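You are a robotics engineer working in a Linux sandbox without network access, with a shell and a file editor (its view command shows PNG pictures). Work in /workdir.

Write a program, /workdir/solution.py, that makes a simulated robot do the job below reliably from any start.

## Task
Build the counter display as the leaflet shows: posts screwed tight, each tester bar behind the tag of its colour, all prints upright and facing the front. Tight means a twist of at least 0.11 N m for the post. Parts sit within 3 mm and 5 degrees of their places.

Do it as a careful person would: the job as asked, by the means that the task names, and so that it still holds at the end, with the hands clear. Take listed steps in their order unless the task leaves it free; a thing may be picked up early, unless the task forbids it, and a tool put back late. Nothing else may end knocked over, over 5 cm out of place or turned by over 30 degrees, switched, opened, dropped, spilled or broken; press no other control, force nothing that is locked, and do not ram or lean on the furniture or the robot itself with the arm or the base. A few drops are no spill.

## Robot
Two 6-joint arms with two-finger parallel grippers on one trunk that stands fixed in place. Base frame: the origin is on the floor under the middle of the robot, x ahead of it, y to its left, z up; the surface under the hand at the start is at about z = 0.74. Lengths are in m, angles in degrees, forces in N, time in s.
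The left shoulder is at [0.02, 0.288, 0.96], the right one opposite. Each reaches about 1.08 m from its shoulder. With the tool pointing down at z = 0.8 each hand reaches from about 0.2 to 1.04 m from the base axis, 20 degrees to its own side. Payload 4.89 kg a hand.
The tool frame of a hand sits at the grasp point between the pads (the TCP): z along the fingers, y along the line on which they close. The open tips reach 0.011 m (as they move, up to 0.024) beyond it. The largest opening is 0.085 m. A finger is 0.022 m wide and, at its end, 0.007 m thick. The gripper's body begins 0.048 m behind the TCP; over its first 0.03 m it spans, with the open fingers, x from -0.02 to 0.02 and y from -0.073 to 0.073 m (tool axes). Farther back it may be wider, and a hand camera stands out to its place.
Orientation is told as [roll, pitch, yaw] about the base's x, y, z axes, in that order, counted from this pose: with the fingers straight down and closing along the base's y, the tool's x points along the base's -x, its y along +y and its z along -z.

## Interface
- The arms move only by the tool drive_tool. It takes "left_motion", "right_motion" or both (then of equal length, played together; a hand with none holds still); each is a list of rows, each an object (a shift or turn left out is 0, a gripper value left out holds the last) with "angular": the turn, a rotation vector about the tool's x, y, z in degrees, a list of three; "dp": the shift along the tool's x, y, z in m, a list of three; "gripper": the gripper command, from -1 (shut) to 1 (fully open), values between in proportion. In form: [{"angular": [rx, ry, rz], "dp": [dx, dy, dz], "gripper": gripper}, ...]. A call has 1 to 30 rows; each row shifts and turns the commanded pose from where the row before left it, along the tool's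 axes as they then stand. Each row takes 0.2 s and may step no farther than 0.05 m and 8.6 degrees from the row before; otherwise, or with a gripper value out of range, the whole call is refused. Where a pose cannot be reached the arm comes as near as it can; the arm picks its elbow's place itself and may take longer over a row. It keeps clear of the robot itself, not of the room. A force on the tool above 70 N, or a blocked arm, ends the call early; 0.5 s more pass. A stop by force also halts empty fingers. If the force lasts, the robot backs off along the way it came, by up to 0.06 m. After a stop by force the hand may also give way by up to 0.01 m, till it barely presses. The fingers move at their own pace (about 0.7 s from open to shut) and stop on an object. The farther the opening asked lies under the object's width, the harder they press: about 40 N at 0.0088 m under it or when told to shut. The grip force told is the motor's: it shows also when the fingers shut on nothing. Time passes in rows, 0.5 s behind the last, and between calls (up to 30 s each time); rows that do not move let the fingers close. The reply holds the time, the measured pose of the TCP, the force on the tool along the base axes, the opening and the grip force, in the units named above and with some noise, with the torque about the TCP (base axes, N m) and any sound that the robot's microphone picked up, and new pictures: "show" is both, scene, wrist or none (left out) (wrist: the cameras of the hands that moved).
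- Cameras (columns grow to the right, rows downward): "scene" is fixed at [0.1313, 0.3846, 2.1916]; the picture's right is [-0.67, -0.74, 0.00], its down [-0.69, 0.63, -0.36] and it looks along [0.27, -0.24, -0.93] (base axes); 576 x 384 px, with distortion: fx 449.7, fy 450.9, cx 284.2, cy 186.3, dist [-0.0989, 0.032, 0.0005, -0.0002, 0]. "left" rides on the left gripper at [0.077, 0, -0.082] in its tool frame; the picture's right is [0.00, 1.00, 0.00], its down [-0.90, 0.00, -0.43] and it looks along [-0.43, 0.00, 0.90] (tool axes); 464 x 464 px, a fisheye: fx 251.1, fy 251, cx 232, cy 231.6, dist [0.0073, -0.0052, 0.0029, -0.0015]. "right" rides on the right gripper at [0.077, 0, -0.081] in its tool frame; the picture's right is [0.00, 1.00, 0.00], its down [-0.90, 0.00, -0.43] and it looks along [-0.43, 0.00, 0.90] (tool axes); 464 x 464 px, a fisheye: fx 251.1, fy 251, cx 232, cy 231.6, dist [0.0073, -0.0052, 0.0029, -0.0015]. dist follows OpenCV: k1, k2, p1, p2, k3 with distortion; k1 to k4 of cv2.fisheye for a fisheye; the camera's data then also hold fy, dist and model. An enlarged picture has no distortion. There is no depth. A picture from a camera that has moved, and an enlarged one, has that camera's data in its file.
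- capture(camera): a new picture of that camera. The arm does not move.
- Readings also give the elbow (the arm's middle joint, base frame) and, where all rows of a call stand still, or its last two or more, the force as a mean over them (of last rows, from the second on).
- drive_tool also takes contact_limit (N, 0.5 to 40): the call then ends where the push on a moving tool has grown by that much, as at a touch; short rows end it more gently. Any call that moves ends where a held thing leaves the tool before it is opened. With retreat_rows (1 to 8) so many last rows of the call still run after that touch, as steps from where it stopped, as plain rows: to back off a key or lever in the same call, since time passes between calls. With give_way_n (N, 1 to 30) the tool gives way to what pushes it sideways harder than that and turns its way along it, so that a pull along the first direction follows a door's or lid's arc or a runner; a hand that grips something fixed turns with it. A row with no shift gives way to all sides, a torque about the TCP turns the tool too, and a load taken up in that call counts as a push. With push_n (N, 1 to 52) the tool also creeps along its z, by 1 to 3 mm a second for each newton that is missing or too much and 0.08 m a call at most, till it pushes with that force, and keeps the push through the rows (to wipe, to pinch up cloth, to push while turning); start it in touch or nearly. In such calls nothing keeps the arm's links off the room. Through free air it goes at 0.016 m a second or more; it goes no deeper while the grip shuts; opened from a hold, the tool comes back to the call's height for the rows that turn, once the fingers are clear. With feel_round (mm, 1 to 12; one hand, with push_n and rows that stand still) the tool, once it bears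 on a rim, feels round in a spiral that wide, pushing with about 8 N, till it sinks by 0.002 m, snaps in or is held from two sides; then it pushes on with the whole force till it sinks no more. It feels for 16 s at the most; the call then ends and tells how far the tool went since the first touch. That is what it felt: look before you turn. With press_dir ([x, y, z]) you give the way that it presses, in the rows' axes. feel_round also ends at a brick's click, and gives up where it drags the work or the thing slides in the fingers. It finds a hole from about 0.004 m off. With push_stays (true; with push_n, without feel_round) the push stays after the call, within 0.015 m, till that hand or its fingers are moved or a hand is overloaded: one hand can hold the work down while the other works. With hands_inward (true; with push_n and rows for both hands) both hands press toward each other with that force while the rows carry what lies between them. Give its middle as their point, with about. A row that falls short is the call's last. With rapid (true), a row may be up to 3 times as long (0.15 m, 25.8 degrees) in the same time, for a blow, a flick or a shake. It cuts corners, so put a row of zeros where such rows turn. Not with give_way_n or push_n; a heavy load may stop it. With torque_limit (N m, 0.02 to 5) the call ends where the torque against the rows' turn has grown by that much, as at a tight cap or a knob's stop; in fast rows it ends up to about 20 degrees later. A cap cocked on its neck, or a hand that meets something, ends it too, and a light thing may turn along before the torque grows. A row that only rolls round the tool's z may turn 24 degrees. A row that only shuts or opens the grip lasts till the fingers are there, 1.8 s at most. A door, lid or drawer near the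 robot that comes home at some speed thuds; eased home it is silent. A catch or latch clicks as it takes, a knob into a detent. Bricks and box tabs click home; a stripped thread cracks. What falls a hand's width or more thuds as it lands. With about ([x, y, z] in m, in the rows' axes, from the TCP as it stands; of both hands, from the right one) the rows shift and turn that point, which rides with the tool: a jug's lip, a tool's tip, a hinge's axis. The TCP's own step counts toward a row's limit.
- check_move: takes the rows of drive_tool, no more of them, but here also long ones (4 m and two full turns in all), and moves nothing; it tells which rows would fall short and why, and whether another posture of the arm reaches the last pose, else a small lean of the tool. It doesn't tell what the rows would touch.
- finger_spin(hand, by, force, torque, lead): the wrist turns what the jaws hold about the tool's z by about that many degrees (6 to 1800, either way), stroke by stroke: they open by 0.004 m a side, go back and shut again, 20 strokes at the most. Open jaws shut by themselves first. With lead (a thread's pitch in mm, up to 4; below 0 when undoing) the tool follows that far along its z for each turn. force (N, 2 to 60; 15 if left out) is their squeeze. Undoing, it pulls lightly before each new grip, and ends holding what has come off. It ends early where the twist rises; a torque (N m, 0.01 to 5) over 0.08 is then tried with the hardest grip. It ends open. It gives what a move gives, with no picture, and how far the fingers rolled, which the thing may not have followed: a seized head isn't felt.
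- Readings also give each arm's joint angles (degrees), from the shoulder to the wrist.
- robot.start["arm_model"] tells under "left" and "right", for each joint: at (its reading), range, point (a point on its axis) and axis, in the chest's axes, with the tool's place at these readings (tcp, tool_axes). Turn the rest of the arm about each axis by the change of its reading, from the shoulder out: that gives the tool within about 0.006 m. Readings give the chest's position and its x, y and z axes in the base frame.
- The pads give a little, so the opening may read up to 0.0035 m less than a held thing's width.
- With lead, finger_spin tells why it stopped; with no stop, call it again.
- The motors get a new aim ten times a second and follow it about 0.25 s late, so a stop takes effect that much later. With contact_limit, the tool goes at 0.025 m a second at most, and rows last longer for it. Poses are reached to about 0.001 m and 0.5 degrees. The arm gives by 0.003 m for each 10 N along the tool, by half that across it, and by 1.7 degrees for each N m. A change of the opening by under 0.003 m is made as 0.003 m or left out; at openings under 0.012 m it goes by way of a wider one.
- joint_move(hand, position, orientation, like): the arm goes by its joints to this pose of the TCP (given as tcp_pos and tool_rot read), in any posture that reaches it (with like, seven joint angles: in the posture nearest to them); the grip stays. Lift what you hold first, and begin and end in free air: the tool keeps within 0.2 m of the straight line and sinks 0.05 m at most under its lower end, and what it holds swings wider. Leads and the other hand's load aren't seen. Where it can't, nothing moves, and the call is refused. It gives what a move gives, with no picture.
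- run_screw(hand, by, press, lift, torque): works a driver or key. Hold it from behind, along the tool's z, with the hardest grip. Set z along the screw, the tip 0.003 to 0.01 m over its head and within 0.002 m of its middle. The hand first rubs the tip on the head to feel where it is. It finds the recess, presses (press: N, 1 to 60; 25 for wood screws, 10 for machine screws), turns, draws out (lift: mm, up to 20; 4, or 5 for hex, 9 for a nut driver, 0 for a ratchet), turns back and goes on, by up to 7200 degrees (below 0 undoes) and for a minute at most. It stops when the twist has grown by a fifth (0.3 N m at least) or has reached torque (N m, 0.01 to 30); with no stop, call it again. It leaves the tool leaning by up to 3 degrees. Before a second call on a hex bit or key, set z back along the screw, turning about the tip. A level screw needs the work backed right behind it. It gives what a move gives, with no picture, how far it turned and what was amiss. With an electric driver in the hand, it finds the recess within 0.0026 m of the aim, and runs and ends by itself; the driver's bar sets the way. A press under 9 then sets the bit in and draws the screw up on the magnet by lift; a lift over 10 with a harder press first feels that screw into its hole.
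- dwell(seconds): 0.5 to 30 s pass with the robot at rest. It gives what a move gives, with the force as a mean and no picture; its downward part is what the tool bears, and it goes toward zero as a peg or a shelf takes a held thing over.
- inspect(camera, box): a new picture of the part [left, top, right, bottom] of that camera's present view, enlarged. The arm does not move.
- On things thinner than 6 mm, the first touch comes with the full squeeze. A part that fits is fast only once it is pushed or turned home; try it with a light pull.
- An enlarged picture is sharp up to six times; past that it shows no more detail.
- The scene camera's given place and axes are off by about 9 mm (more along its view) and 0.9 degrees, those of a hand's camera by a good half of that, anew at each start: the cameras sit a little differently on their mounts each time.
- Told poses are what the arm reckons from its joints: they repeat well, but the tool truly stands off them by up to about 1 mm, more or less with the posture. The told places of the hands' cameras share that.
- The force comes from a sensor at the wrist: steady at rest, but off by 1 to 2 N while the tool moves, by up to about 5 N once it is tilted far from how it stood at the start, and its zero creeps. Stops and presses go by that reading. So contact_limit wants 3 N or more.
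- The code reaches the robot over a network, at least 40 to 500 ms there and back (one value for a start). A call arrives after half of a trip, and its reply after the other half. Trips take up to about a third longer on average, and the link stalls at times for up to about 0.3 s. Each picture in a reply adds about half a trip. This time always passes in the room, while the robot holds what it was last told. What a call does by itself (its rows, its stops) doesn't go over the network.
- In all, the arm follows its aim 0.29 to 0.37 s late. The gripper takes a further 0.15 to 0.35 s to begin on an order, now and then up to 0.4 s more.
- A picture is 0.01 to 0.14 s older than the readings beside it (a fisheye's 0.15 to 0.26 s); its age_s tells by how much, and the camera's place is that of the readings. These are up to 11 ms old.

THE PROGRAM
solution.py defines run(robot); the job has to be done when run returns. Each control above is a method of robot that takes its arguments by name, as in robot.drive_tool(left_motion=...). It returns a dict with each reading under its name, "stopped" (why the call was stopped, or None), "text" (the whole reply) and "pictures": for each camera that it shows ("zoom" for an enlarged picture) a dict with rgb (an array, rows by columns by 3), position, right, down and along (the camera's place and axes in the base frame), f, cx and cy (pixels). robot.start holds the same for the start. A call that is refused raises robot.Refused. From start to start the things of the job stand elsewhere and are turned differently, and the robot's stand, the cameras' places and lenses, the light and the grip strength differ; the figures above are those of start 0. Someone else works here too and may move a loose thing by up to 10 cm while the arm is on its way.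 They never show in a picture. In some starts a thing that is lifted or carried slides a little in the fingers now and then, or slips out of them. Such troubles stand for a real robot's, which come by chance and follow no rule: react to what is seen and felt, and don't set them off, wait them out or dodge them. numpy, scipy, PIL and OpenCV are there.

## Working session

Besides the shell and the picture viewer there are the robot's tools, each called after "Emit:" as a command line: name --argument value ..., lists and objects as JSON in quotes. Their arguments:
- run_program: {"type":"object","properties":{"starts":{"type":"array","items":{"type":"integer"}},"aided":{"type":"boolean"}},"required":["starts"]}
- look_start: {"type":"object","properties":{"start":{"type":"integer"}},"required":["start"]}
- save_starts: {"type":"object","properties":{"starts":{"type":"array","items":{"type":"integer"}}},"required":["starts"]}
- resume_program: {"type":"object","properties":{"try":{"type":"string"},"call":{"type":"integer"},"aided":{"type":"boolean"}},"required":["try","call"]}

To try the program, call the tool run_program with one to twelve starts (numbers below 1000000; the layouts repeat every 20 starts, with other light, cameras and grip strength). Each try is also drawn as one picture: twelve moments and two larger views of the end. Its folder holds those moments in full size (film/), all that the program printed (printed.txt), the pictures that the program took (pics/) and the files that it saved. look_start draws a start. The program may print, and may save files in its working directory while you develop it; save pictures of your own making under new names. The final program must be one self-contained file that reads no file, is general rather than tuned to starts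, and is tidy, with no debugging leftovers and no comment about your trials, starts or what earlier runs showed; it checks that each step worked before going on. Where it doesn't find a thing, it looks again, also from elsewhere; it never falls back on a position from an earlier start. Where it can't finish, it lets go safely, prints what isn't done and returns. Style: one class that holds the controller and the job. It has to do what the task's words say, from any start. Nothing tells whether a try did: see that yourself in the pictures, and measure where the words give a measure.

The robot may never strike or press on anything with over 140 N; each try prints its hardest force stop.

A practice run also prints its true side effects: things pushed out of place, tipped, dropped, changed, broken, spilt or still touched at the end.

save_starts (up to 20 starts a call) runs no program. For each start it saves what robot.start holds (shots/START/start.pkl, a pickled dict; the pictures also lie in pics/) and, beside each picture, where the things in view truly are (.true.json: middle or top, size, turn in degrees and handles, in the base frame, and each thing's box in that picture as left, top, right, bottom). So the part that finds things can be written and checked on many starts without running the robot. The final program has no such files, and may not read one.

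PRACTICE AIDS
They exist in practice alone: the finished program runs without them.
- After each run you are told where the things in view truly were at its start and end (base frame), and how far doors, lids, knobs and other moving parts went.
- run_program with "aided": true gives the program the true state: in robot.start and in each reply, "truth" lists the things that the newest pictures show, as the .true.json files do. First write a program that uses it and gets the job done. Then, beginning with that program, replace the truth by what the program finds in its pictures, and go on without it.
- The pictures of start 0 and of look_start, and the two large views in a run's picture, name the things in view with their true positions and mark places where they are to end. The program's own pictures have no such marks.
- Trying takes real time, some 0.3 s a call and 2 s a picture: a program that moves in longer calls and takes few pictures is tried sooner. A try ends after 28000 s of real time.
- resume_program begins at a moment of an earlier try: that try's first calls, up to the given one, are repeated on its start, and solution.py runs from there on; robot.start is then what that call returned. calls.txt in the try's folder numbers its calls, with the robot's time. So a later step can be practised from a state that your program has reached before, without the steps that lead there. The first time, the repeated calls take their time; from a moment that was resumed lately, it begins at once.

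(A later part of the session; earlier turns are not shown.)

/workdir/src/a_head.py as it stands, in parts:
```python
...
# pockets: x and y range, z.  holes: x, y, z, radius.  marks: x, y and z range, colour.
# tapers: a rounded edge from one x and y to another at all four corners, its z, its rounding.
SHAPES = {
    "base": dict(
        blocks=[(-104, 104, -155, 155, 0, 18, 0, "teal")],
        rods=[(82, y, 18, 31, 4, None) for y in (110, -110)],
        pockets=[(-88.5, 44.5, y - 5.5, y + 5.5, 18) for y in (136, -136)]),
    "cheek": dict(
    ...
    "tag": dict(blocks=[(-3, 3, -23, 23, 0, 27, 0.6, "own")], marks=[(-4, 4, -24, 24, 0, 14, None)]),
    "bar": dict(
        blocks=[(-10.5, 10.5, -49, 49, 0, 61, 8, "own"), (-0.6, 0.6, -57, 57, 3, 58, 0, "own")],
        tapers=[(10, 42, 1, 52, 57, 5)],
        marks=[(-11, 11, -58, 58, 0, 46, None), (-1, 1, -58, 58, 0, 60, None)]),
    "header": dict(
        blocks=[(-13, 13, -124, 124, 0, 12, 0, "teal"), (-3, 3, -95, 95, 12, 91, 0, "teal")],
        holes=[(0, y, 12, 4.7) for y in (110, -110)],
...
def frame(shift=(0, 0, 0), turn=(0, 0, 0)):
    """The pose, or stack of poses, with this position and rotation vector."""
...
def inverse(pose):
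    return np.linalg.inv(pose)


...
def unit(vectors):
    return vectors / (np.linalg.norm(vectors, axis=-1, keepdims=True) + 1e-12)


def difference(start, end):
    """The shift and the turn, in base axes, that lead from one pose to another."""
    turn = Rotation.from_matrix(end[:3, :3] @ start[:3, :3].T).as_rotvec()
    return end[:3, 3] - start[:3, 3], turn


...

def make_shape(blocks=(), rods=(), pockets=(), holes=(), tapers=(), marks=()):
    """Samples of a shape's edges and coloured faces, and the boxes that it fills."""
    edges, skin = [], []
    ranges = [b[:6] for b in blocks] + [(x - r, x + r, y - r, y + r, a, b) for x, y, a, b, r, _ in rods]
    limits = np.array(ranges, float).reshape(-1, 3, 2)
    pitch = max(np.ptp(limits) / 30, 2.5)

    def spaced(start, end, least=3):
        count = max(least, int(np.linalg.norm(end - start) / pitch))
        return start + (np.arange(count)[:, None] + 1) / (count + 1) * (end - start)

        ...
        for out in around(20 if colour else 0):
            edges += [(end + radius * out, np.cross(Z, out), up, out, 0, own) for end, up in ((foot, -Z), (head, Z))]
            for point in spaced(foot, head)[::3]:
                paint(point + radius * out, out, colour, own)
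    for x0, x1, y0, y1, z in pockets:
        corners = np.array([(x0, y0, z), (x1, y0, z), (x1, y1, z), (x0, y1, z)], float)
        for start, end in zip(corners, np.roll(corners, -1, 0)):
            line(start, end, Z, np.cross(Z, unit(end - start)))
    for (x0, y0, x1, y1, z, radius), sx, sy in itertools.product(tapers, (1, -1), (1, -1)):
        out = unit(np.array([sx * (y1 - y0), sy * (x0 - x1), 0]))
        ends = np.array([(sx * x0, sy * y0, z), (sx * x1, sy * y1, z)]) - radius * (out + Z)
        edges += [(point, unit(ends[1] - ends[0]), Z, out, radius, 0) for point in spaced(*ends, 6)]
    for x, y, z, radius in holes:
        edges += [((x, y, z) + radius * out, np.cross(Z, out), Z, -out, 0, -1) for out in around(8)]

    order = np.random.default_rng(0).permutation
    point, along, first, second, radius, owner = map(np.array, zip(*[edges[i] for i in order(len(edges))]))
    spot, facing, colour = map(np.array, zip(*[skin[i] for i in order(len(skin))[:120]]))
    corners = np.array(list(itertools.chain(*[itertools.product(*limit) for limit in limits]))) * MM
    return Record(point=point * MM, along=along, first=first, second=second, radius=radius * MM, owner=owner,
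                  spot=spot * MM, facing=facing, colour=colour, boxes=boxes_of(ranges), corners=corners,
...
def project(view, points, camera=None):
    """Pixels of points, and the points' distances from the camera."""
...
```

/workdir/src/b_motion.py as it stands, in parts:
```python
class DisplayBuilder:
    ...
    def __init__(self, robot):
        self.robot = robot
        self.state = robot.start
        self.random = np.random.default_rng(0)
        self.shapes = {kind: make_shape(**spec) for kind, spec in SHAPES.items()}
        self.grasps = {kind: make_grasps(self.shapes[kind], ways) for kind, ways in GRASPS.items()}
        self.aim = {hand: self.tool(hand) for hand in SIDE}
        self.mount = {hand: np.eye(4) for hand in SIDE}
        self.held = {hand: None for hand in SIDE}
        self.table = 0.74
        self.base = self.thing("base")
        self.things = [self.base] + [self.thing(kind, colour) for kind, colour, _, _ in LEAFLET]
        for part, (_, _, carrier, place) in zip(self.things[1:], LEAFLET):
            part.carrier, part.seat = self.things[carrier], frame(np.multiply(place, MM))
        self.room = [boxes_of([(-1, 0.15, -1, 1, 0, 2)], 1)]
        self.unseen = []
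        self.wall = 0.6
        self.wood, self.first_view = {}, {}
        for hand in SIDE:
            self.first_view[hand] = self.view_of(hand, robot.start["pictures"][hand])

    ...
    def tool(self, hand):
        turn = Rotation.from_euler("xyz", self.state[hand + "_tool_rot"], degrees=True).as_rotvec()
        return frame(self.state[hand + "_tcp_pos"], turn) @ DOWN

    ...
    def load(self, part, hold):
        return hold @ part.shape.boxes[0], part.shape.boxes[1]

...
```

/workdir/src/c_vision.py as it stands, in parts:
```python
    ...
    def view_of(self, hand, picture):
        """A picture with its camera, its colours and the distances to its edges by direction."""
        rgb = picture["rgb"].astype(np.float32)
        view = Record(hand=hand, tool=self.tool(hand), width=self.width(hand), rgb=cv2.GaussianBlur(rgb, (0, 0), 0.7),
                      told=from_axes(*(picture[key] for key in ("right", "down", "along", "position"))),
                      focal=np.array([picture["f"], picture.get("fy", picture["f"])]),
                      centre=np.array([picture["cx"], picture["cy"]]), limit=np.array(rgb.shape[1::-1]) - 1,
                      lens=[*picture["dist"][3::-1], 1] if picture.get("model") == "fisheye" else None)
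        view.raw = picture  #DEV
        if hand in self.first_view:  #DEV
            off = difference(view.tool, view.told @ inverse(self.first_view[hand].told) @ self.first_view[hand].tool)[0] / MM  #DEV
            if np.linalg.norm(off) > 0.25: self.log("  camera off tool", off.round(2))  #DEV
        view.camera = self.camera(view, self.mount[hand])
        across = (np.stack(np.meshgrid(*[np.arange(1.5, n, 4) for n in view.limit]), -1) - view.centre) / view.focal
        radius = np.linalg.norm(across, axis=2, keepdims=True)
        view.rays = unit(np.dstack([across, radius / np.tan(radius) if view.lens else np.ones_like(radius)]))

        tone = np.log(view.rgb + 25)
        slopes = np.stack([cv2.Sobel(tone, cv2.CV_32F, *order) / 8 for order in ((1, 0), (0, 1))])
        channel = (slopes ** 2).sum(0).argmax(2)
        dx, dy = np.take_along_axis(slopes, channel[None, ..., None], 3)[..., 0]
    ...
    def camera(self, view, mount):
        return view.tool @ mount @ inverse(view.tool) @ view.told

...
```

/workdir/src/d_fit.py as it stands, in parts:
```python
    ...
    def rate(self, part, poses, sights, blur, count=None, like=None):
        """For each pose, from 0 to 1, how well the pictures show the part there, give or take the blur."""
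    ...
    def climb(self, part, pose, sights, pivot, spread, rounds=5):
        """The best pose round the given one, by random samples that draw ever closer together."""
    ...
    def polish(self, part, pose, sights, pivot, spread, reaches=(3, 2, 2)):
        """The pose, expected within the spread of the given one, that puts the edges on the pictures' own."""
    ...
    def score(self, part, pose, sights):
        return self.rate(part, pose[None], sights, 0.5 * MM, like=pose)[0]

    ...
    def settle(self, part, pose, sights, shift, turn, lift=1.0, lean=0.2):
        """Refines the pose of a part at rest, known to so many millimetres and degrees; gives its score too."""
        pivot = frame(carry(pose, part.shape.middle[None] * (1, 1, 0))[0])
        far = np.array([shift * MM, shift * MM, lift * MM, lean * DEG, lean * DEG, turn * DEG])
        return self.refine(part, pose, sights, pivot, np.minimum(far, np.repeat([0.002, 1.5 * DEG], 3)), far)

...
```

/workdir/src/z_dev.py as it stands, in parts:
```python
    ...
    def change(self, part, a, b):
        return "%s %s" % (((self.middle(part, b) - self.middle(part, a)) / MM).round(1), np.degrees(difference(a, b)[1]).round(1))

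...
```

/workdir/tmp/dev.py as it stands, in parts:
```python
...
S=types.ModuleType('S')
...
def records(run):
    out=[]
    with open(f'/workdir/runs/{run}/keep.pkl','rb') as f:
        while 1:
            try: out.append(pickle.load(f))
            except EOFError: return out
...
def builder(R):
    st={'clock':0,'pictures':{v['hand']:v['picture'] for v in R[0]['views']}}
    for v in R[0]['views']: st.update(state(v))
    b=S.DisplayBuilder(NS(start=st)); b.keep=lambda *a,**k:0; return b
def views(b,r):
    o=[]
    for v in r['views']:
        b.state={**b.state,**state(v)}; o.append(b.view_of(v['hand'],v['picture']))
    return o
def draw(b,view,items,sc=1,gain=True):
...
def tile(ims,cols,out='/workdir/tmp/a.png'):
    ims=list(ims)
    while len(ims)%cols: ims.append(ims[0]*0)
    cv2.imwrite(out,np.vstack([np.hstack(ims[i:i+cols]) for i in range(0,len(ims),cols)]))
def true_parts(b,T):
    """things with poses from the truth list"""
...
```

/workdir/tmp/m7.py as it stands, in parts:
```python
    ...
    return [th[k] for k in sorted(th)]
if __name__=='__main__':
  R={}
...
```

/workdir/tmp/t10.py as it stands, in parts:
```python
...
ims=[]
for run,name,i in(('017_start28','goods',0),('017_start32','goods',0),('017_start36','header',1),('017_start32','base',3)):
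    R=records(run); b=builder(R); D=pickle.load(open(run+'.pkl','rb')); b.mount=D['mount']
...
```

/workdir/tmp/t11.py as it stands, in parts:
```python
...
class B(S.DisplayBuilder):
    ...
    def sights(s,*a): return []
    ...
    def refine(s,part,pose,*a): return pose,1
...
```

```bash
cd /workdir/tmp; grep -B1 -A1 "camera off" ../runs/019_start0/printed.txt | awk '$1>170 && $1<950' | grep "camera off" | awk '{printf "%s ", $0}' | sed 's/camera off tool//g; s/  */ /g' | cut -c1-900; cat > t12.py <<'E'
from dev import *
R=records('019_start0'); b=builder(R); ims=[]
print([(i,r['name'],r.get('part')) for i,r in enumerate(R) if 'bar' in r.get('part','')])
sel=[r for r in R if r.get('part')=='oat bar']
for r,i in((sel[0],1),(sel[1],1),(sel[3],1),(sel[4],0),(sel[4],1),(sel[4],2)):
    ims.append(cv2.resize(r['views'][i]['picture']['rgb'][::-1,::-1,::-1],None,fx=1.1,fy=1.1))
tile(ims,3)
E
python t12.py
```

```text
 198 [-0.39 -0.16 0.1 ] 198 [-0.29 -0.16 0.1 ] 207 [-0.11 -0.38 -0.5 ] 207 [-0.11 -0.38 -0.5 ] 212 [-0.15 -0.46 -0.13] 212 [-0.14 -0.46 -0.12] 226 [-0.34 -0.08 -0.15] 226 [-0.24 -0.18 -0.15] 235 [-0.18 -0.2 0.08] 235 [-0.18 -0.2 0.08] 261 [ 0.1 0.25 -0.11] 261 [ 0.2 0.24 -0.31] 270 [ 0.14 0.29 -0.15] 270 [ 0.14 0.38 -0.25] 284 [-0.19 -0.15 0.27] 284 [-0.2 -0.15 0.27] 402 [-0.16 -0.36 -0.19] 402 [-0.16 -0.36 -0.19] 412 [-0.32 0.15 -0.23] 412 [-0.32 0.14 -0.24] 440 [ 0.09 0.32 -0.28] 440 [ 0.09 0.33 -0.18] 559 [-0.44 -0.07 -0.12] 559 [-0.44 -0.07 -0.1 ] 570 [-0.39 -0.42 -0.07] 570 [-0.39 -0.42 -0.08] 585 [ 0.33 -1.21 -0.39] 585 [ 0.33 -1.22 -0.29] 588 [ 0.41 -1.09 -0.18] 588 [ 0.41 -0.99 -0.18] 597 [ 0.04 -1.19 -0.29] 597 [ 0.03 -1.19 -0.29] 605 [-0.37 -0.27 -0.12] 605 [-0.36 -0.28 -0.13] 622 [-1.15 -0.62 0.07] 622 [-1.15 -0.62 0.07] 632 [-1.17 -0.57 -0.18] 632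 [-1.18 -0.58 -0.18] 646 [-0.
[(43, 'approach', 'mint bar'), (44, 'hover', 'mint bar'), (45, 'hover', 'mint bar'), (46, 'seated', 'mint bar'), (47, 'approach', 'rose bar'), (48, 'hover', 'rose bar'), (49, 'hover', 'rose bar'), (50, 'seated', 'rose bar'), (51, 'approach', 'charcoal bar'), (52, 'hover', 'charcoal bar'), (53, 'hover', 'charcoal bar'), (54, 'seated', 'charcoal bar'), (55, 'approach', 'oat bar'), (56, 'hover', 'oat bar'), (57, 'hover', 'oat bar'), (58, 'seated', 'oat bar'), (59, 'seated', 'oat bar')]
```

View /workdir/tmp/a.png

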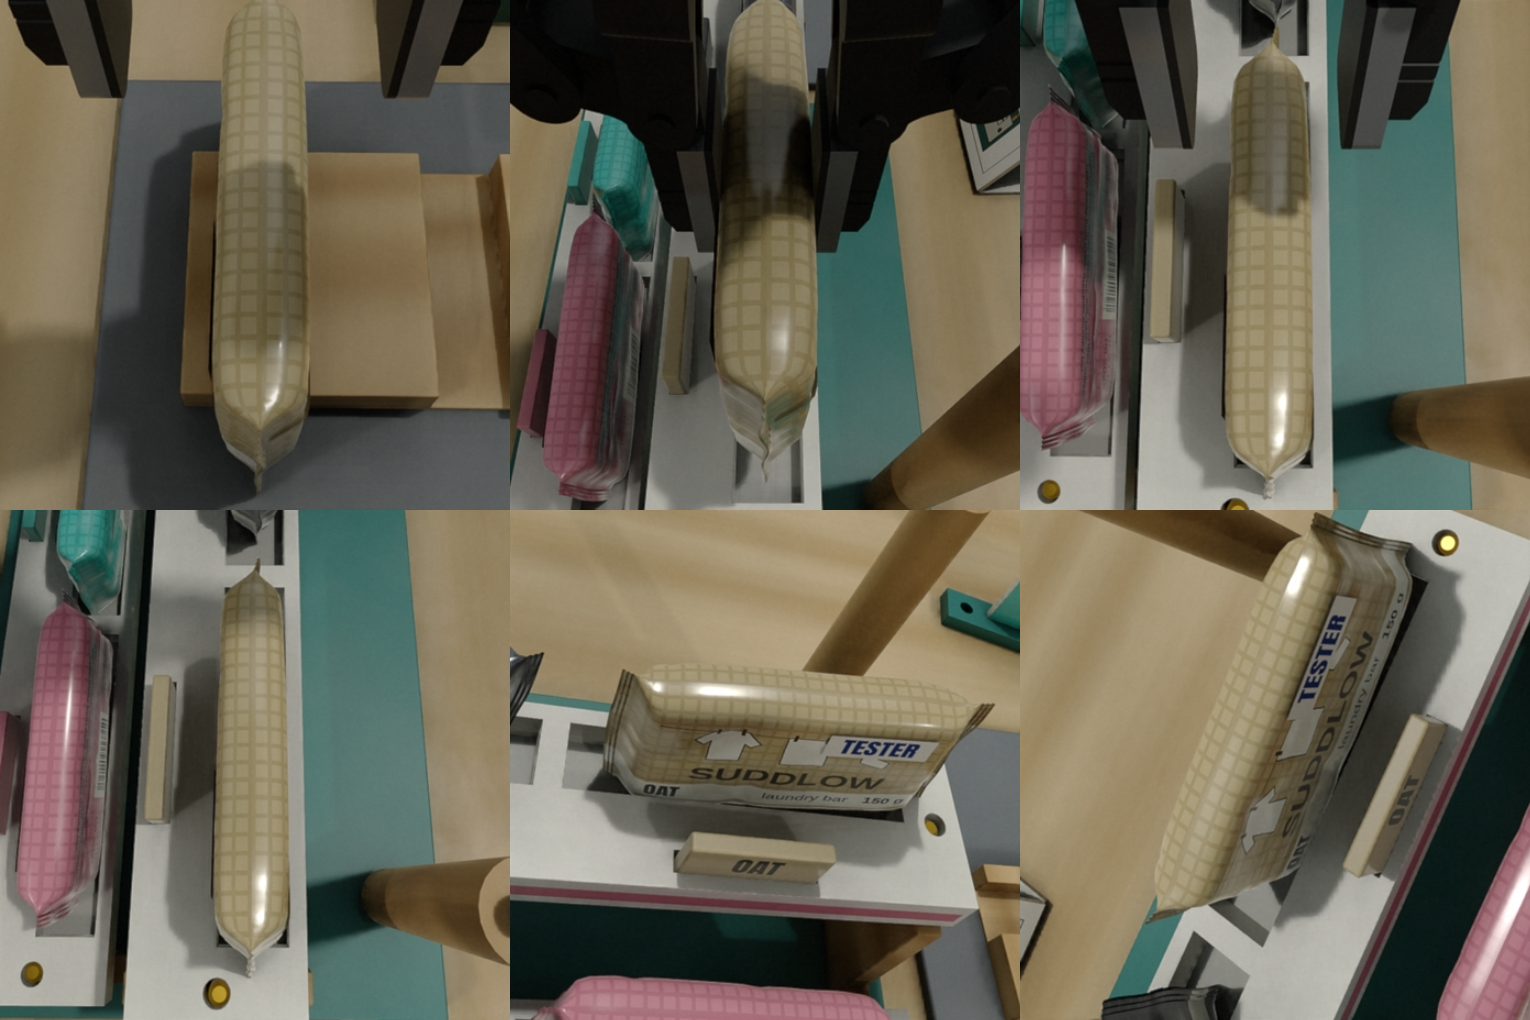

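```bash
cd /workdir/tmp; cat > t12.py <<'E'
from dev import *
R=records('019_start0'); b=builder(R); b.mount=R[20]['mount']; ims=[]
def ortho(v,o,ex,ey,xr,yr,s=5.5):
    u,w=np.meshgrid(np.arange(*xr,1/s),np.arange(*yr,1/s)[::-1]); P=o+(u[...,None]*ex+w[...,None]*ey)*.001
    im=cv2.remap(v.raw['rgb'][...,::-1].copy(),np.float32(S.project(v,P)[0]),None,cv2.INTER_CUBIC); im=np.clip(im*1.25,0,255).astype(np.uint8)
    for x in range(-100,101,10):
        for y in range(-100,101,10):
            cv2.circle(im,(int((x-xr[0])*s),int((yr[1]-y)*s)),2 if x and y else 3,(0,0,255),-1)
    return im
X,Y,Z=np.eye(3)
V=views(b,R[59]); o=np.array([.6168,-.040,.878])
print([S.unit(v.camera[:3,3]-o) for v in V])
a=[ortho(V[1],o,-Y,Z,(-68,68),(-40,45)),ortho(V[2],o,-Y,Z,(-68,68),(-40,45))]
c=[ortho(V[0],o+[0,0,.024],-Y,X,(-68,68),(-20,20))]
V=views(b,R[55]); o=np.array([.446,-.2245,.782]); c.append(ortho(V[0],o+[0,0,.024],-Y,X,(-68,68),(-20,20)))
cv2.imwrite('a.png',np.vstack([np.hstack(a),np.hstack(c)]))
import json; print([t for t in json.load(open('../shots/0/pics/000_right.true.json'))['things'] if 'bar' in t['name']][0])
E
python t12.py
```

```text
   0   camera off tool [-0.43 -0.16 -0.26]
   0   camera off tool [ 0.62 -0.25 -0.56]
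   0   camera off tool [1.23 0.63 0.  ]
[array([-0.  , -0.13,  0.99]), array([-0.48,  0.35,  0.81]), array([-0.42, -0.17,  0.89])]
   0   camera off tool [-0.34 -0.34  0.26]
   0   camera off tool [-0.34 -0.34  0.26]
{'name': 'tester soap bar', 'centre': [0.501, -0.224, 0.78], 'size': [0.115, 0.061, 0.021], 'yaw': -89.0, 'tilt': 90, 'foot_top_z': [0.75, 0.811], 'box': [309, 110, 396, 138]}
```

View /workdir/tmp/a.png

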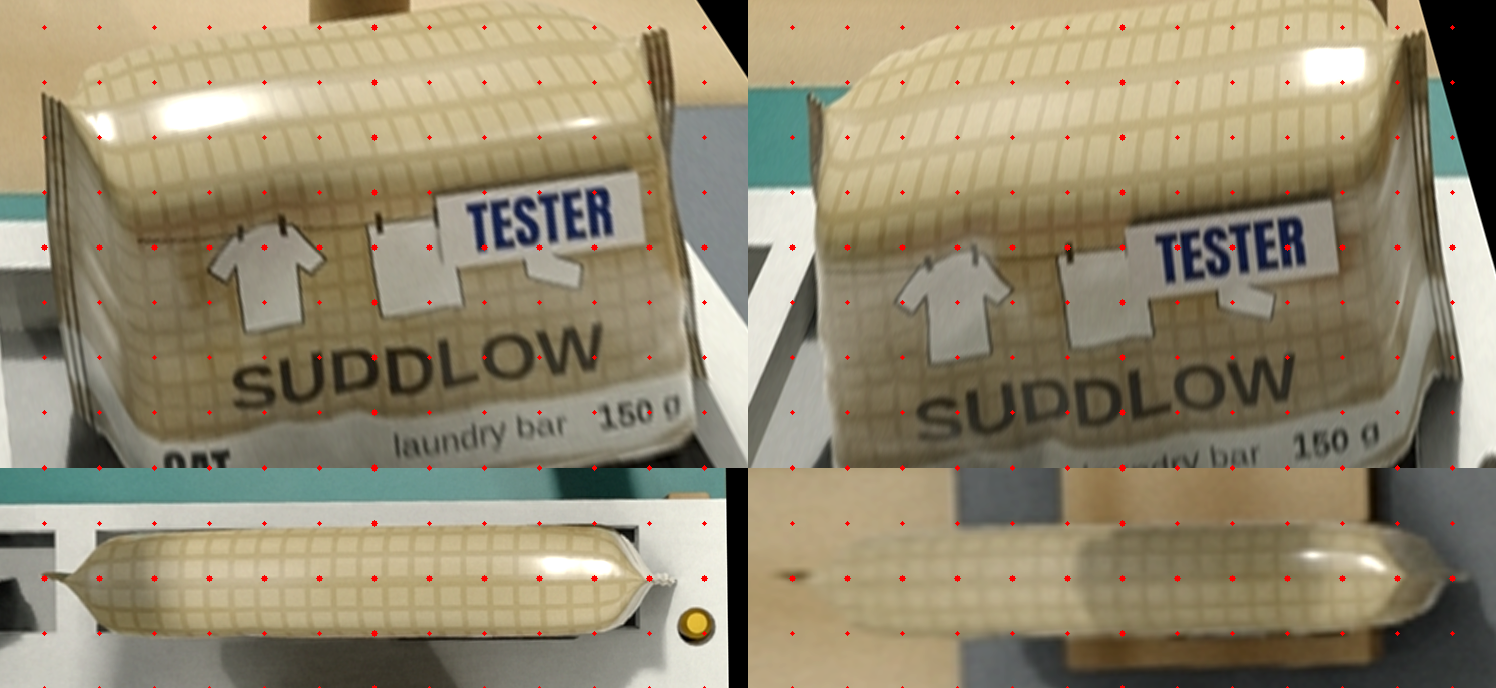

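```bash
cd /workdir/tmp; python - <<'E'
p='../src/a_head.py'; s=open(p).read()
a=s.index('    "bar": dict('); b=s.index('    "header": dict(')
s=s[:a]+'''    "bar": dict(
        blocks=[(-10.5, 10.5, -51, 51, 0, 61, 8, None), (-0.5, 0.5, -57.3, 57.3, 0, 61, 0, "own")],
        pillow=[(10.3, 0, 61), (10, 36, 60.7), (9, 42, 60.3), (7.2, 46, 59.7), (4, 49.5, 59), (0.6, 53, 58.5)],
        marks=[(-11, 11, -44, 44, 46, 62, "own"), (-1, 1, -58, 58, -1, 60, None), (-1, 1, 45, 58, 0, 62, None),
               (-1, 1, -58, -45, 0, 62, None)]),
'''+s[b:]
s=s.replace("# tapers: a rounded edge from one x and y to another at all four corners, its z, its rounding.","# pillow: the first block's upper edge from its middle to one end, mirrored to all sides.")
s=s.replace("tapers=(), marks","pillow=(), marks")
a=s.index("    for (x0, y0, x1, y1, z, radius), sx"); b=s.index("    for x, y, z, radius in holes:")
s=s[:a]+'''    for mirror in itertools.product((1, -1), repeat=3) if pillow else ():
        middle, radius = limits[0].mean(1), blocks[0][6]
        knots = (np.array(pillow) - middle) * mirror + middle
        for start, end in zip(knots, knots[1:]):
            along = unit(end - start)
            out, up = unit(np.cross(along, Z)) * mirror[1] * mirror[0], unit(np.cross(X, along)) * mirror[1] * mirror[2]
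            edges += [(point - radius * (out + up), along, up, out, radius, 0) for point in spaced(start, end, 2)]
'''+s[b:]
open(p,'w').write(s)
p='../src/c_vision.py'; s=open(p).read()
a=s.index("        if hand in self.first_view:  #DEV"); b=s.index("        view.camera = self.camera")
s=s[:a]+'''        first = self.first_view.setdefault(hand, view)
        view.tool = view.told @ inverse(first.told) @ first.tool
'''+s[b:]
open(p,'w').write(s)
p='../src/b_motion.py'; s=open(p).read()
s=s.replace("            self.first_view[hand] = self.view_of(","            self.view_of(")
open(p,'w').write(s)
E
cat >> dev.py <<'E'
def restore(b,r):
    b.mount=r['mount']; b.table=r['table']
    for t,d in zip(b.things,r['things']): t.pose,t.hold,t.placed,t.lost=d['pose'],d['hold'],d['placed'],d.get('lost',False)
    return [t for t in b.things if t.name==r.get('part')]
E
cat > t13.py <<'E'
from dev import *
R=records('019_start0'); b=builder(R); ims=[]; b.log=lambda *a:0
T={'oat bar':(.445,-.2252),'mint bar':(.501,-.2243),'charcoal bar':(.557,-.2235),'rose bar':(.613,-.2227)}
for i in(43,47,51,55):
    r=R[i]; p=restore(b,r)[0]; V=views(b,r); h=V[0].hand
    off=np.array([.0008,.0003,.0025]) if h=='right' else np.array([-.0008,-.0003,0])
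    true=S.frame(np.array([*T[p.name],.75])+off,[0,0,np.radians(1)]); s=b.sights(V,p)
    o=[b.settle(p,S.frame([0,dy,0])@true,s,3,1.5) for dy in(-.004,0,.004)]
    print(p.name,h,'true %.2f'%b.score(p,true,s),*['%.2f %s'%(sc,b.change(p,true,q)[:17]) for q,sc in o]); ims.append(draw(b,V[1],[(p,true)]))
    g=b.grasps['bar']; tool=R[i+1]['things'][b.things.index(p)]['hold']; p0=r['things'][b.things.index(p)]['pose']
    r=R[i+1]; restore(b,r); V=views(b,r); s=b.sights(V,p); t=V[1].tool; near=np.array([1.5e-3,.4e-3,1.5e-3,.007,.026,.007])
    q,sc=b.refine(p,t@p.hold,s,t@S.frame(.015*S.Z),near,near*(4,1,2,1,2,1)); print('   hand %.2f'%sc,b.change(p,t@p.hold,q)); ims.append(draw(b,V[1],[(p,q)]))
for run in('017_start28','017_start32','017_start36'):
    R=records(run); b=builder(R); D=pickle.load(open(run+'.pkl','rb')); b.mount=D['mount']; b.things=true_parts(b,R[0]['truth']); V=views(b,[r for r in R if r['name']=='goods'][0])
    print(run,*['%.2f %s'%(sc,b.change(p,p.pose,q)[:17]) for p in b.things if p.kind=='bar' for q,sc in[b.settle(p,p.pose,b.sights(V,p),3,1.5,2)]])
tile([cv2.resize(im,None,fx=.8,fy=.8,interpolation=cv2.INTER_AREA) for im in ims],4)
E
python t13.py
```

```text
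mint bar right true 0.40 0.56 [-0.6  7.  -1.7]  0.49 [-0.5 -0.3 -0.6]  0.56 [-0.5  6.5 -1.2] 
   hand 0.47 [-0.1 -4.9  4.8] [ 4.2  0.8 -0.6]
rose bar left true 0.43 0.60 [ 0.4 -4.8  0.6]  0.60 [ 0.4 -4.8  0.7]  0.49 [ 0.2  4.3 -0.5] 
   hand 0.56 [-0.6  8.3  3.7] [-11.5   0.1  -0.2]
charcoal bar left true 0.42 0.54 [ 0.6 -6.8 -0.2]  0.54 [ 0.7 -6.9 -0.2]  0.48 [ 0.4 -0.5  0.5] 
   hand 0.47 [ 0.2 -0.5  0.6] [-0.7 -0.1  0.2]
oat bar right true 0.39 0.46 [-0.5 -4.1 -0.5]  0.46 [-0.6  0.2 -0.6]  0.50 [-0.8 -1.6 -0.9] 
   hand 0.36 [-0.2 13.9  6.4] [9.8 0.4 0.4]
017_start28 0.56 [-0.7 -0.1  1.5]  0.58 [-0.9  0.8  2.9]  0.49 [-0.8  0.9  2.5]  0.61 [-0.5  1.5  2. ] 
017_start32 0.53 [ 0.6 -0.9  1.2]  0.58 [ 0.7 -0.5  1.7]  0.51 [ 0.9 -0.4  2.7]  0.62 [ 0.9 -0.5  2.9] 
017_start36 0.55 [ 0.5 -4.9  2.5]  0.56 [ 0.6 -1.7  2.8]  0.48 [ 0.8 -1.2  2.7]  0.57 [ 0.9 -1.3  3.6] 
```

View /workdir/tmp/a.png

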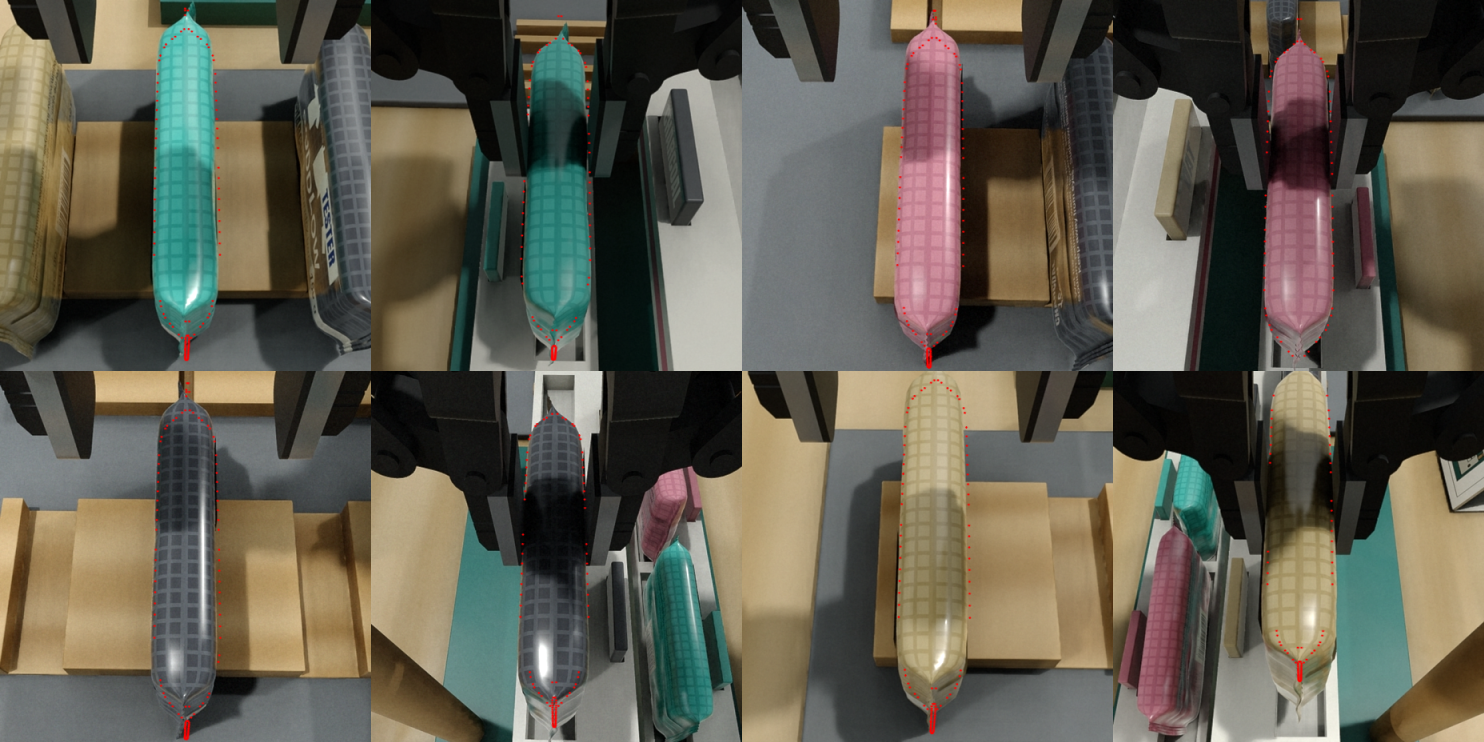

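```bash
cd /workdir/tmp; python - <<'E'
p='../src/a_head.py'; s=open(p).read()
a=s.index('    "bar": dict('); b=s.index('    "header": dict(')
s=s[:a]+'''    "bar": dict(
        blocks=[(-10.5, 10.5, -41, 41, 0, 61, 8, None), (-0.4, 0.4, -57.3, 57.3, 0, 61, 0, None)],
        pillow=[(10.2, 0, 61, 7), (10, 36, 60.7, 5), (9.2, 42, 60, 1.4), (7.2, 46.5, 59, 1.4), (4, 50, 58.5, 1.4),
                (0.6, 53, 58.5, 0)],
        marks=[(-11, 11, -40, 40, 46, 62, "own"), (-1, 1, -58, 58, -1, 60, None)]),
'''+s[b:]
s=s.replace("# pillow: the first block's upper edge from its middle to one end, mirrored to all sides.","# pillow: x, y, z and rounding along one long edge of a pack, from its middle to its fin.")
a=s.index("    for mirror in itertools"); b=s.index("    for x, y, z, radius in holes:")
s=s[:a]+'''    for sx, sy, sz in itertools.product((1, -1), repeat=3) if pillow else ():
        middle = limits[0].mean(1)
        knots = (np.array(pillow)[:, :3] - middle) * (sx, sy, sz) + middle
        for start, end, (*_, radius) in zip(knots, knots[1:], pillow):
            along = unit(end - start)
            out, up = unit(np.cross(along, Z)) * sx * sy, unit(np.cross(X, along)) * sy * sz
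            edges += [(point - radius * (out + up), along, up, out, radius, int(radius < 2)) for point in spaced(start, end)]
        fin = middle + sy * limits[1, 1, 1] * Y
        edges += [(fin + (sx + 2) * sz * z * Z, Z, unit(X + 0.1 * sy * Y), unit(0.1 * sy * Y - X), 0, 1) for z in (6, 9)]
'''+s[b:]
open(p,'w').write(s)
E
cat > t14.py <<'E'
from dev import *
import copy
R=records('019_start0'); b=builder(R); b.log=lambda *a:0; CASES=[]
T={'oat bar':(.445,-.2252),'mint bar':(.501,-.2243),'charcoal bar':(.557,-.2235),'rose bar':(.613,-.2227)}
for i in(43,47,51,55):
    r=R[i]; p=restore(b,r)[0]; V=views(b,r); h=V[0].hand; k=[t is p for t in b.things].index(True)
    off=np.array([.0003,.0007,.0025]) if h=='right' else np.array([-.0005,-.0003,0])
    true=S.frame(np.array([*T[p.name],.75])+off,[0,0,np.radians(1)]); CASES.append(('app',p,true,b.sights(V,p)))
    # pose the program believed at the grasp = last followed pose; recover it from the log
    d={43:[.4,6.8,-.7],47:[-1.1,-4.3,-1.5],51:[-.5,-5,-2.5],55:[1.2,2.2,-.6]}[i]; err=b.middle(p)+np.array(d)*.001-b.middle(p,true)
    r=R[i+1]; restore(b,r); V=views(b,r); CASES.append(('hand',p,S.frame(-err*[0,1,1])@V[1].tool@p.hold,b.sights(V,p)))
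for run in('017_start28','017_start32','017_start36'):
    R=records(run); c=builder(R); D=pickle.load(open(run+'.pkl','rb')); c.mount=D['mount']; c.things=true_parts(c,R[0]['truth']); V=views(c,[r for r in R if r['name']=='goods'][0])
    tags=[(c.middle(p,q)-c.middle(p)) for p,(k,_,q) in zip(c.things,D['things'][1:]) if k=='tag']; off=np.mean(tags,0)
    for p in c.things:
        if p.kind=='bar': CASES.append(('far',p,S.frame(off)@p.pose,c.sights(V,p)))
def report(draws=False):
    ims=[]; o=[]
    for kind,p,true,s in CASES:
        if kind=='hand':
            near=np.array([1.5e-3,.4e-3,1.5e-3,.007,.026,.007]); f=lambda q:b.refine(p,q,s,s[1][0].tool@S.frame(.015*S.Z),near,near*(2,1,2,1,3,1))
        else: f=lambda q:b.settle(p,q,s,3,1.5,2 if kind=='far' else 1)
        F=[f(S.frame([0,dy,0])@true) for dy in(-.003,0,.003)]
        o.append('%s %s %.2f '%(kind,p.colour[:4],b.score(p,true,s))+' '.join('%.2f(%.1f %.1f %.0f)'%(sc,*((b.middle(p,q)-b.middle(p,true))[1:]*1000),np.degrees(S.difference(true,q)[1][0])) for q,sc in F))
        if kind!='far': b.things=[]; ims.append(cv2.resize(draw(b,s[1][0],[(p,true)]),None,fx=.8,fy=.8,interpolation=cv2.INTER_AREA))
    print('\n'.join(o)); tile(ims,4)
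if __name__=='__main__': report()
E
python t14.py
```

```text
app mint 0.65 0.65(0.9 -1.2 -0) 0.66(0.2 -0.3 -0) 0.66(0.6 -0.8 -0)
hand mint 0.54 0.68(-0.6 -2.2 11) 0.68(-0.1 -2.9 13) 0.57(1.1 -0.5 1)
app rose 0.62 0.66(0.4 0.9 -0) 0.66(0.4 1.0 0) 0.67(0.4 0.8 -0)
hand rose 0.34 0.49(0.7 0.9 -1) 0.48(0.6 0.6 -1) 0.54(3.7 1.2 -7)
app char 0.56 0.55(-2.6 -0.3 -0) 0.57(-0.2 0.9 0) 0.56(-0.7 0.2 -0)
hand char 0.45 0.54(0.4 -1.2 -3) 0.53(1.1 -2.9 -11) 0.54(1.4 -2.4 -10)
app oat 0.52 0.54(0.5 -0.6 -0) 0.54(0.2 -0.4 0) 0.54(0.5 0.3 -0)
hand oat 0.47 0.49(1.1 -0.7 1) 0.51(0.5 -0.6 0) 0.50(0.5 -0.5 0)
far oat 0.60 0.70(-0.8 -0.2 -0) 0.69(-0.6 -0.1 0) 0.68(0.6 -0.1 0)
far mint 0.63 0.68(-0.3 0.6 -0) 0.68(-0.0 0.6 -0) 0.68(0.1 0.5 -0)
far char 0.49 0.50(-4.1 1.4 -0) 0.54(0.7 0.6 -0) 0.54(1.2 0.7 -0)
far rose 0.73 0.75(0.6 -0.4 -0) 0.75(0.7 -0.4 -0) 0.75(0.7 -0.4 -0)
far oat 0.70 0.71(0.2 -1.2 -0) 0.71(0.3 -1.2 0) 0.70(0.6 -1.2 0)
far mint 0.70 0.70(-0.4 -0.4 -0) 0.71(-0.1 -0.4 -0) 0.70(0.2 -0.6 -0)
far char 0.56 0.55(-0.6 0.4 0) 0.56(0.2 0.3 -0) 0.58(0.5 0.4 -0)
far rose 0.73 0.74(-0.2 -0.1 -0) 0.74(-0.2 -0.2 -0) 0.74(-0.1 -0.1 -0)
far oat 0.64 0.69(-0.4 -1.1 -0) 0.69(-0.3 -1.2 0) 0.69(0.3 -1.5 -0)
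far mint 0.68 0.70(-1.1 -0.3 -0) 0.70(0.0 -0.4 -0) 0.69(0.2 -0.5 -0)
far char 0.51 0.51(0.0 0.5 0) 0.51(0.1 0.3 -0) 0.52(0.8 0.1 -0)
far rose 0.72 0.72(0.2 0.0 -0) 0.72(0.3 -0.0 -0) 0.72(0.4 -0.0 -0)
```

View /workdir/tmp/a.png

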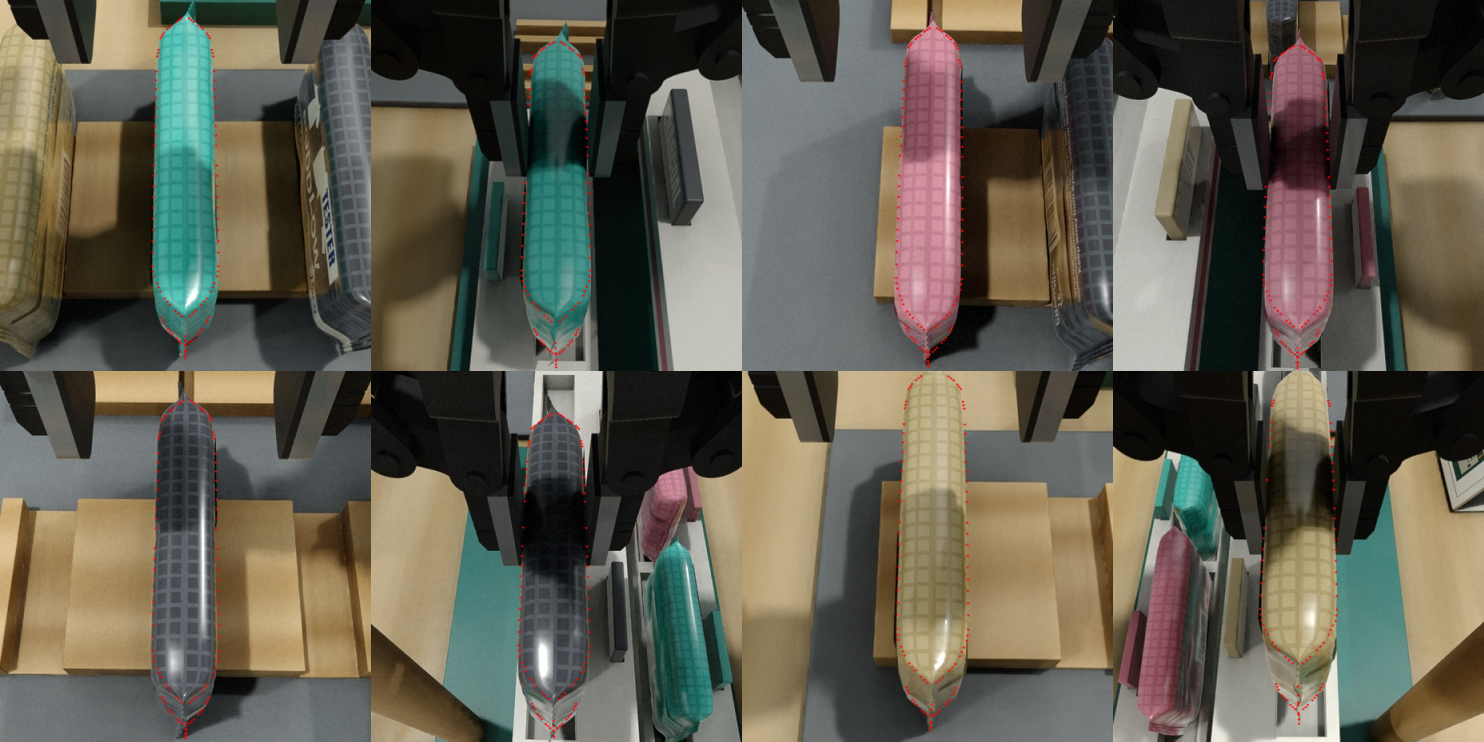

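```bash
cd /workdir/tmp; python - <<'E'
p='../src/a_head.py'; s=open(p).read()
s=s.replace('''        fin = middle + sy''','''            if start[1] and sz > 0:
                edges += [(point - radius * out, Z, before, out, radius, 1)
                          for point in spaced(start * (1, 1, 0) + 6 * Z, start - 6 * Z)[::2]]
            before = out
        fin = middle + sy''')
s=s.replace("edges += [(point - radius * out, Z, before, out, radius, 1)","edges += [(point - 2 * out, Z, before, out, 2, 1)")
open(p,'w').write(s)
E
cat > t15.py <<'E'
from t14 import *
spec=S.SHAPES['bar']; K=np.array(spec['pillow'],float)
def use(K):
    sh=S.make_shape(**{**spec,'pillow':[tuple(k) for k in K]})
    for c in CASES: c[1].shape=sh
def obj(K):
    use(K); return np.mean([np.mean([b.rate(p,q[None],s,.0006,like=q)[0] for (kind,p,_,s),q in zip(CASES,Q) if kind==k]) for k in('app','hand','hand','far')])
rs=np.random.default_rng(0)
for it in range(3):
    use(K); Q=[b.polish(p,t,s,S.frame(b.middle(p,t)),np.array([.001,.0003,.0005,.001,.005,.01])) for _,p,t,s in CASES]; best=obj(K); print(round(best,3))
    for n in range(350):
        K2=K.copy(); i=rs.integers(len(K)); j=rs.choice([0,1,2,3],p=[.4,.2,.25,.15]); K2[i,j]+=rs.normal()*(.4,1,.8,1.5)[j]
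        if (i==0 and j==1) or K2[:,3].min()<0 or K2[:,0].min()<.3 or np.diff(K2[:,1]).min()<2 or (K2[2:,3]>1.45).any() or (K2[:2,3]<2).any() or np.diff(K2[:,0]).max()>0: continue
        o=obj(K2)
        if o>best+.0003: K,best=K2,o
print(round(best,3),K.round(1).tolist()); use(K); report()
E
time python t15.py | grep -v far
```

```text
0.56
0.598
0.599
0.604 [[10.0, 0.0, 61.4, 7.0], [10.0, 36.0, 60.7, 3.1], [9.1, 41.8, 59.0, 1.4], [8.0, 47.2, 58.1, 1.4], [4.0, 50.0, 58.7, 1.2], [1.8, 52.1, 58.7, 0.0]]
app mint 0.66 0.67(1.0 -2.1 -0) 0.69(0.5 -1.3 -0) 0.68(0.8 -1.7 0)
hand mint 0.55 0.68(0.1 -3.7 12) 0.68(-0.6 -2.8 11) 0.60(1.7 -1.3 1)
app rose 0.63 0.68(-0.7 -0.7 -0) 0.65(-0.3 -0.1 -0) 0.67(-0.6 -0.6 -0)
hand rose 0.39 0.50(2.1 0.4 -3) 0.50(0.3 0.2 -1) 0.49(2.7 0.5 -4)
app char 0.56 0.60(-1.6 -1.1 -0) 0.57(-0.1 0.5 -0) 0.59(-1.2 -0.6 -0)
hand char 0.49 0.56(0.6 -0.5 -0) 0.53(-0.1 -0.4 0) 0.56(0.3 -0.6 -1)
app oat 0.52 0.53(1.3 -1.2 -0) 0.55(0.6 -0.6 -0) 0.57(0.6 -0.8 -0)
hand oat 0.40 0.51(3.0 -2.7 2) 0.51(0.9 -0.1 1) 0.48(1.3 -1.3 6)
real	1m4.266s
user	1m3.996s
sys	0m0.480s
```

```bash
cd /workdir/tmp; cat > t16.py <<'E'
from t14 import *
ims=[]; b.things=[]
for kind,p,true,s in [CASES[1],CASES[3]]:
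    near=np.array([1.5e-3,.4e-3,1.5e-3,.007,.026,.007]); piv=s[1][0].tool@S.frame(.015*S.Z)
    a=b.polish(p,true,s,piv,near); c=max((b.polish(p,b.climb(p,true,s,piv,near*(2,1,2,1,5,1)),s,piv,near) for _ in range(3)),key=lambda q:b.score(p,q,s))
    for q in(a,c):
        print([round(b.score(p,q,[x]),2) for x in s],np.ravel(b.terms),b.change(p,true,q)); ims.append(draw(b,s[1][0],[(p,q)],2)[:,280:650])
tile(ims,4)
E
python t16.py
```

```text
[np.float64(0.51), np.float64(0.55)] [0.61 0.78 0.97 0.29] [ 0.  -0.   0.4] [ 0.5  0.3 -0.2]
[np.float64(0.65), np.float64(0.68)] [0.73 0.82 0.98 0.26] [ 0.5 -0.8 -2. ] [11.4 -0.  -0.4]
[np.float64(0.41), np.float64(0.49)] [0.65 0.45 0.96 0.3 ] [-0.7  0.6  0.6] [-0.7  0.1 -0.3]
[np.float64(0.48), np.float64(0.58)] [0.74 0.51 0.95 0.27] [-0.8  3.3  0.7] [-7.1  0.3 -0.4]
```

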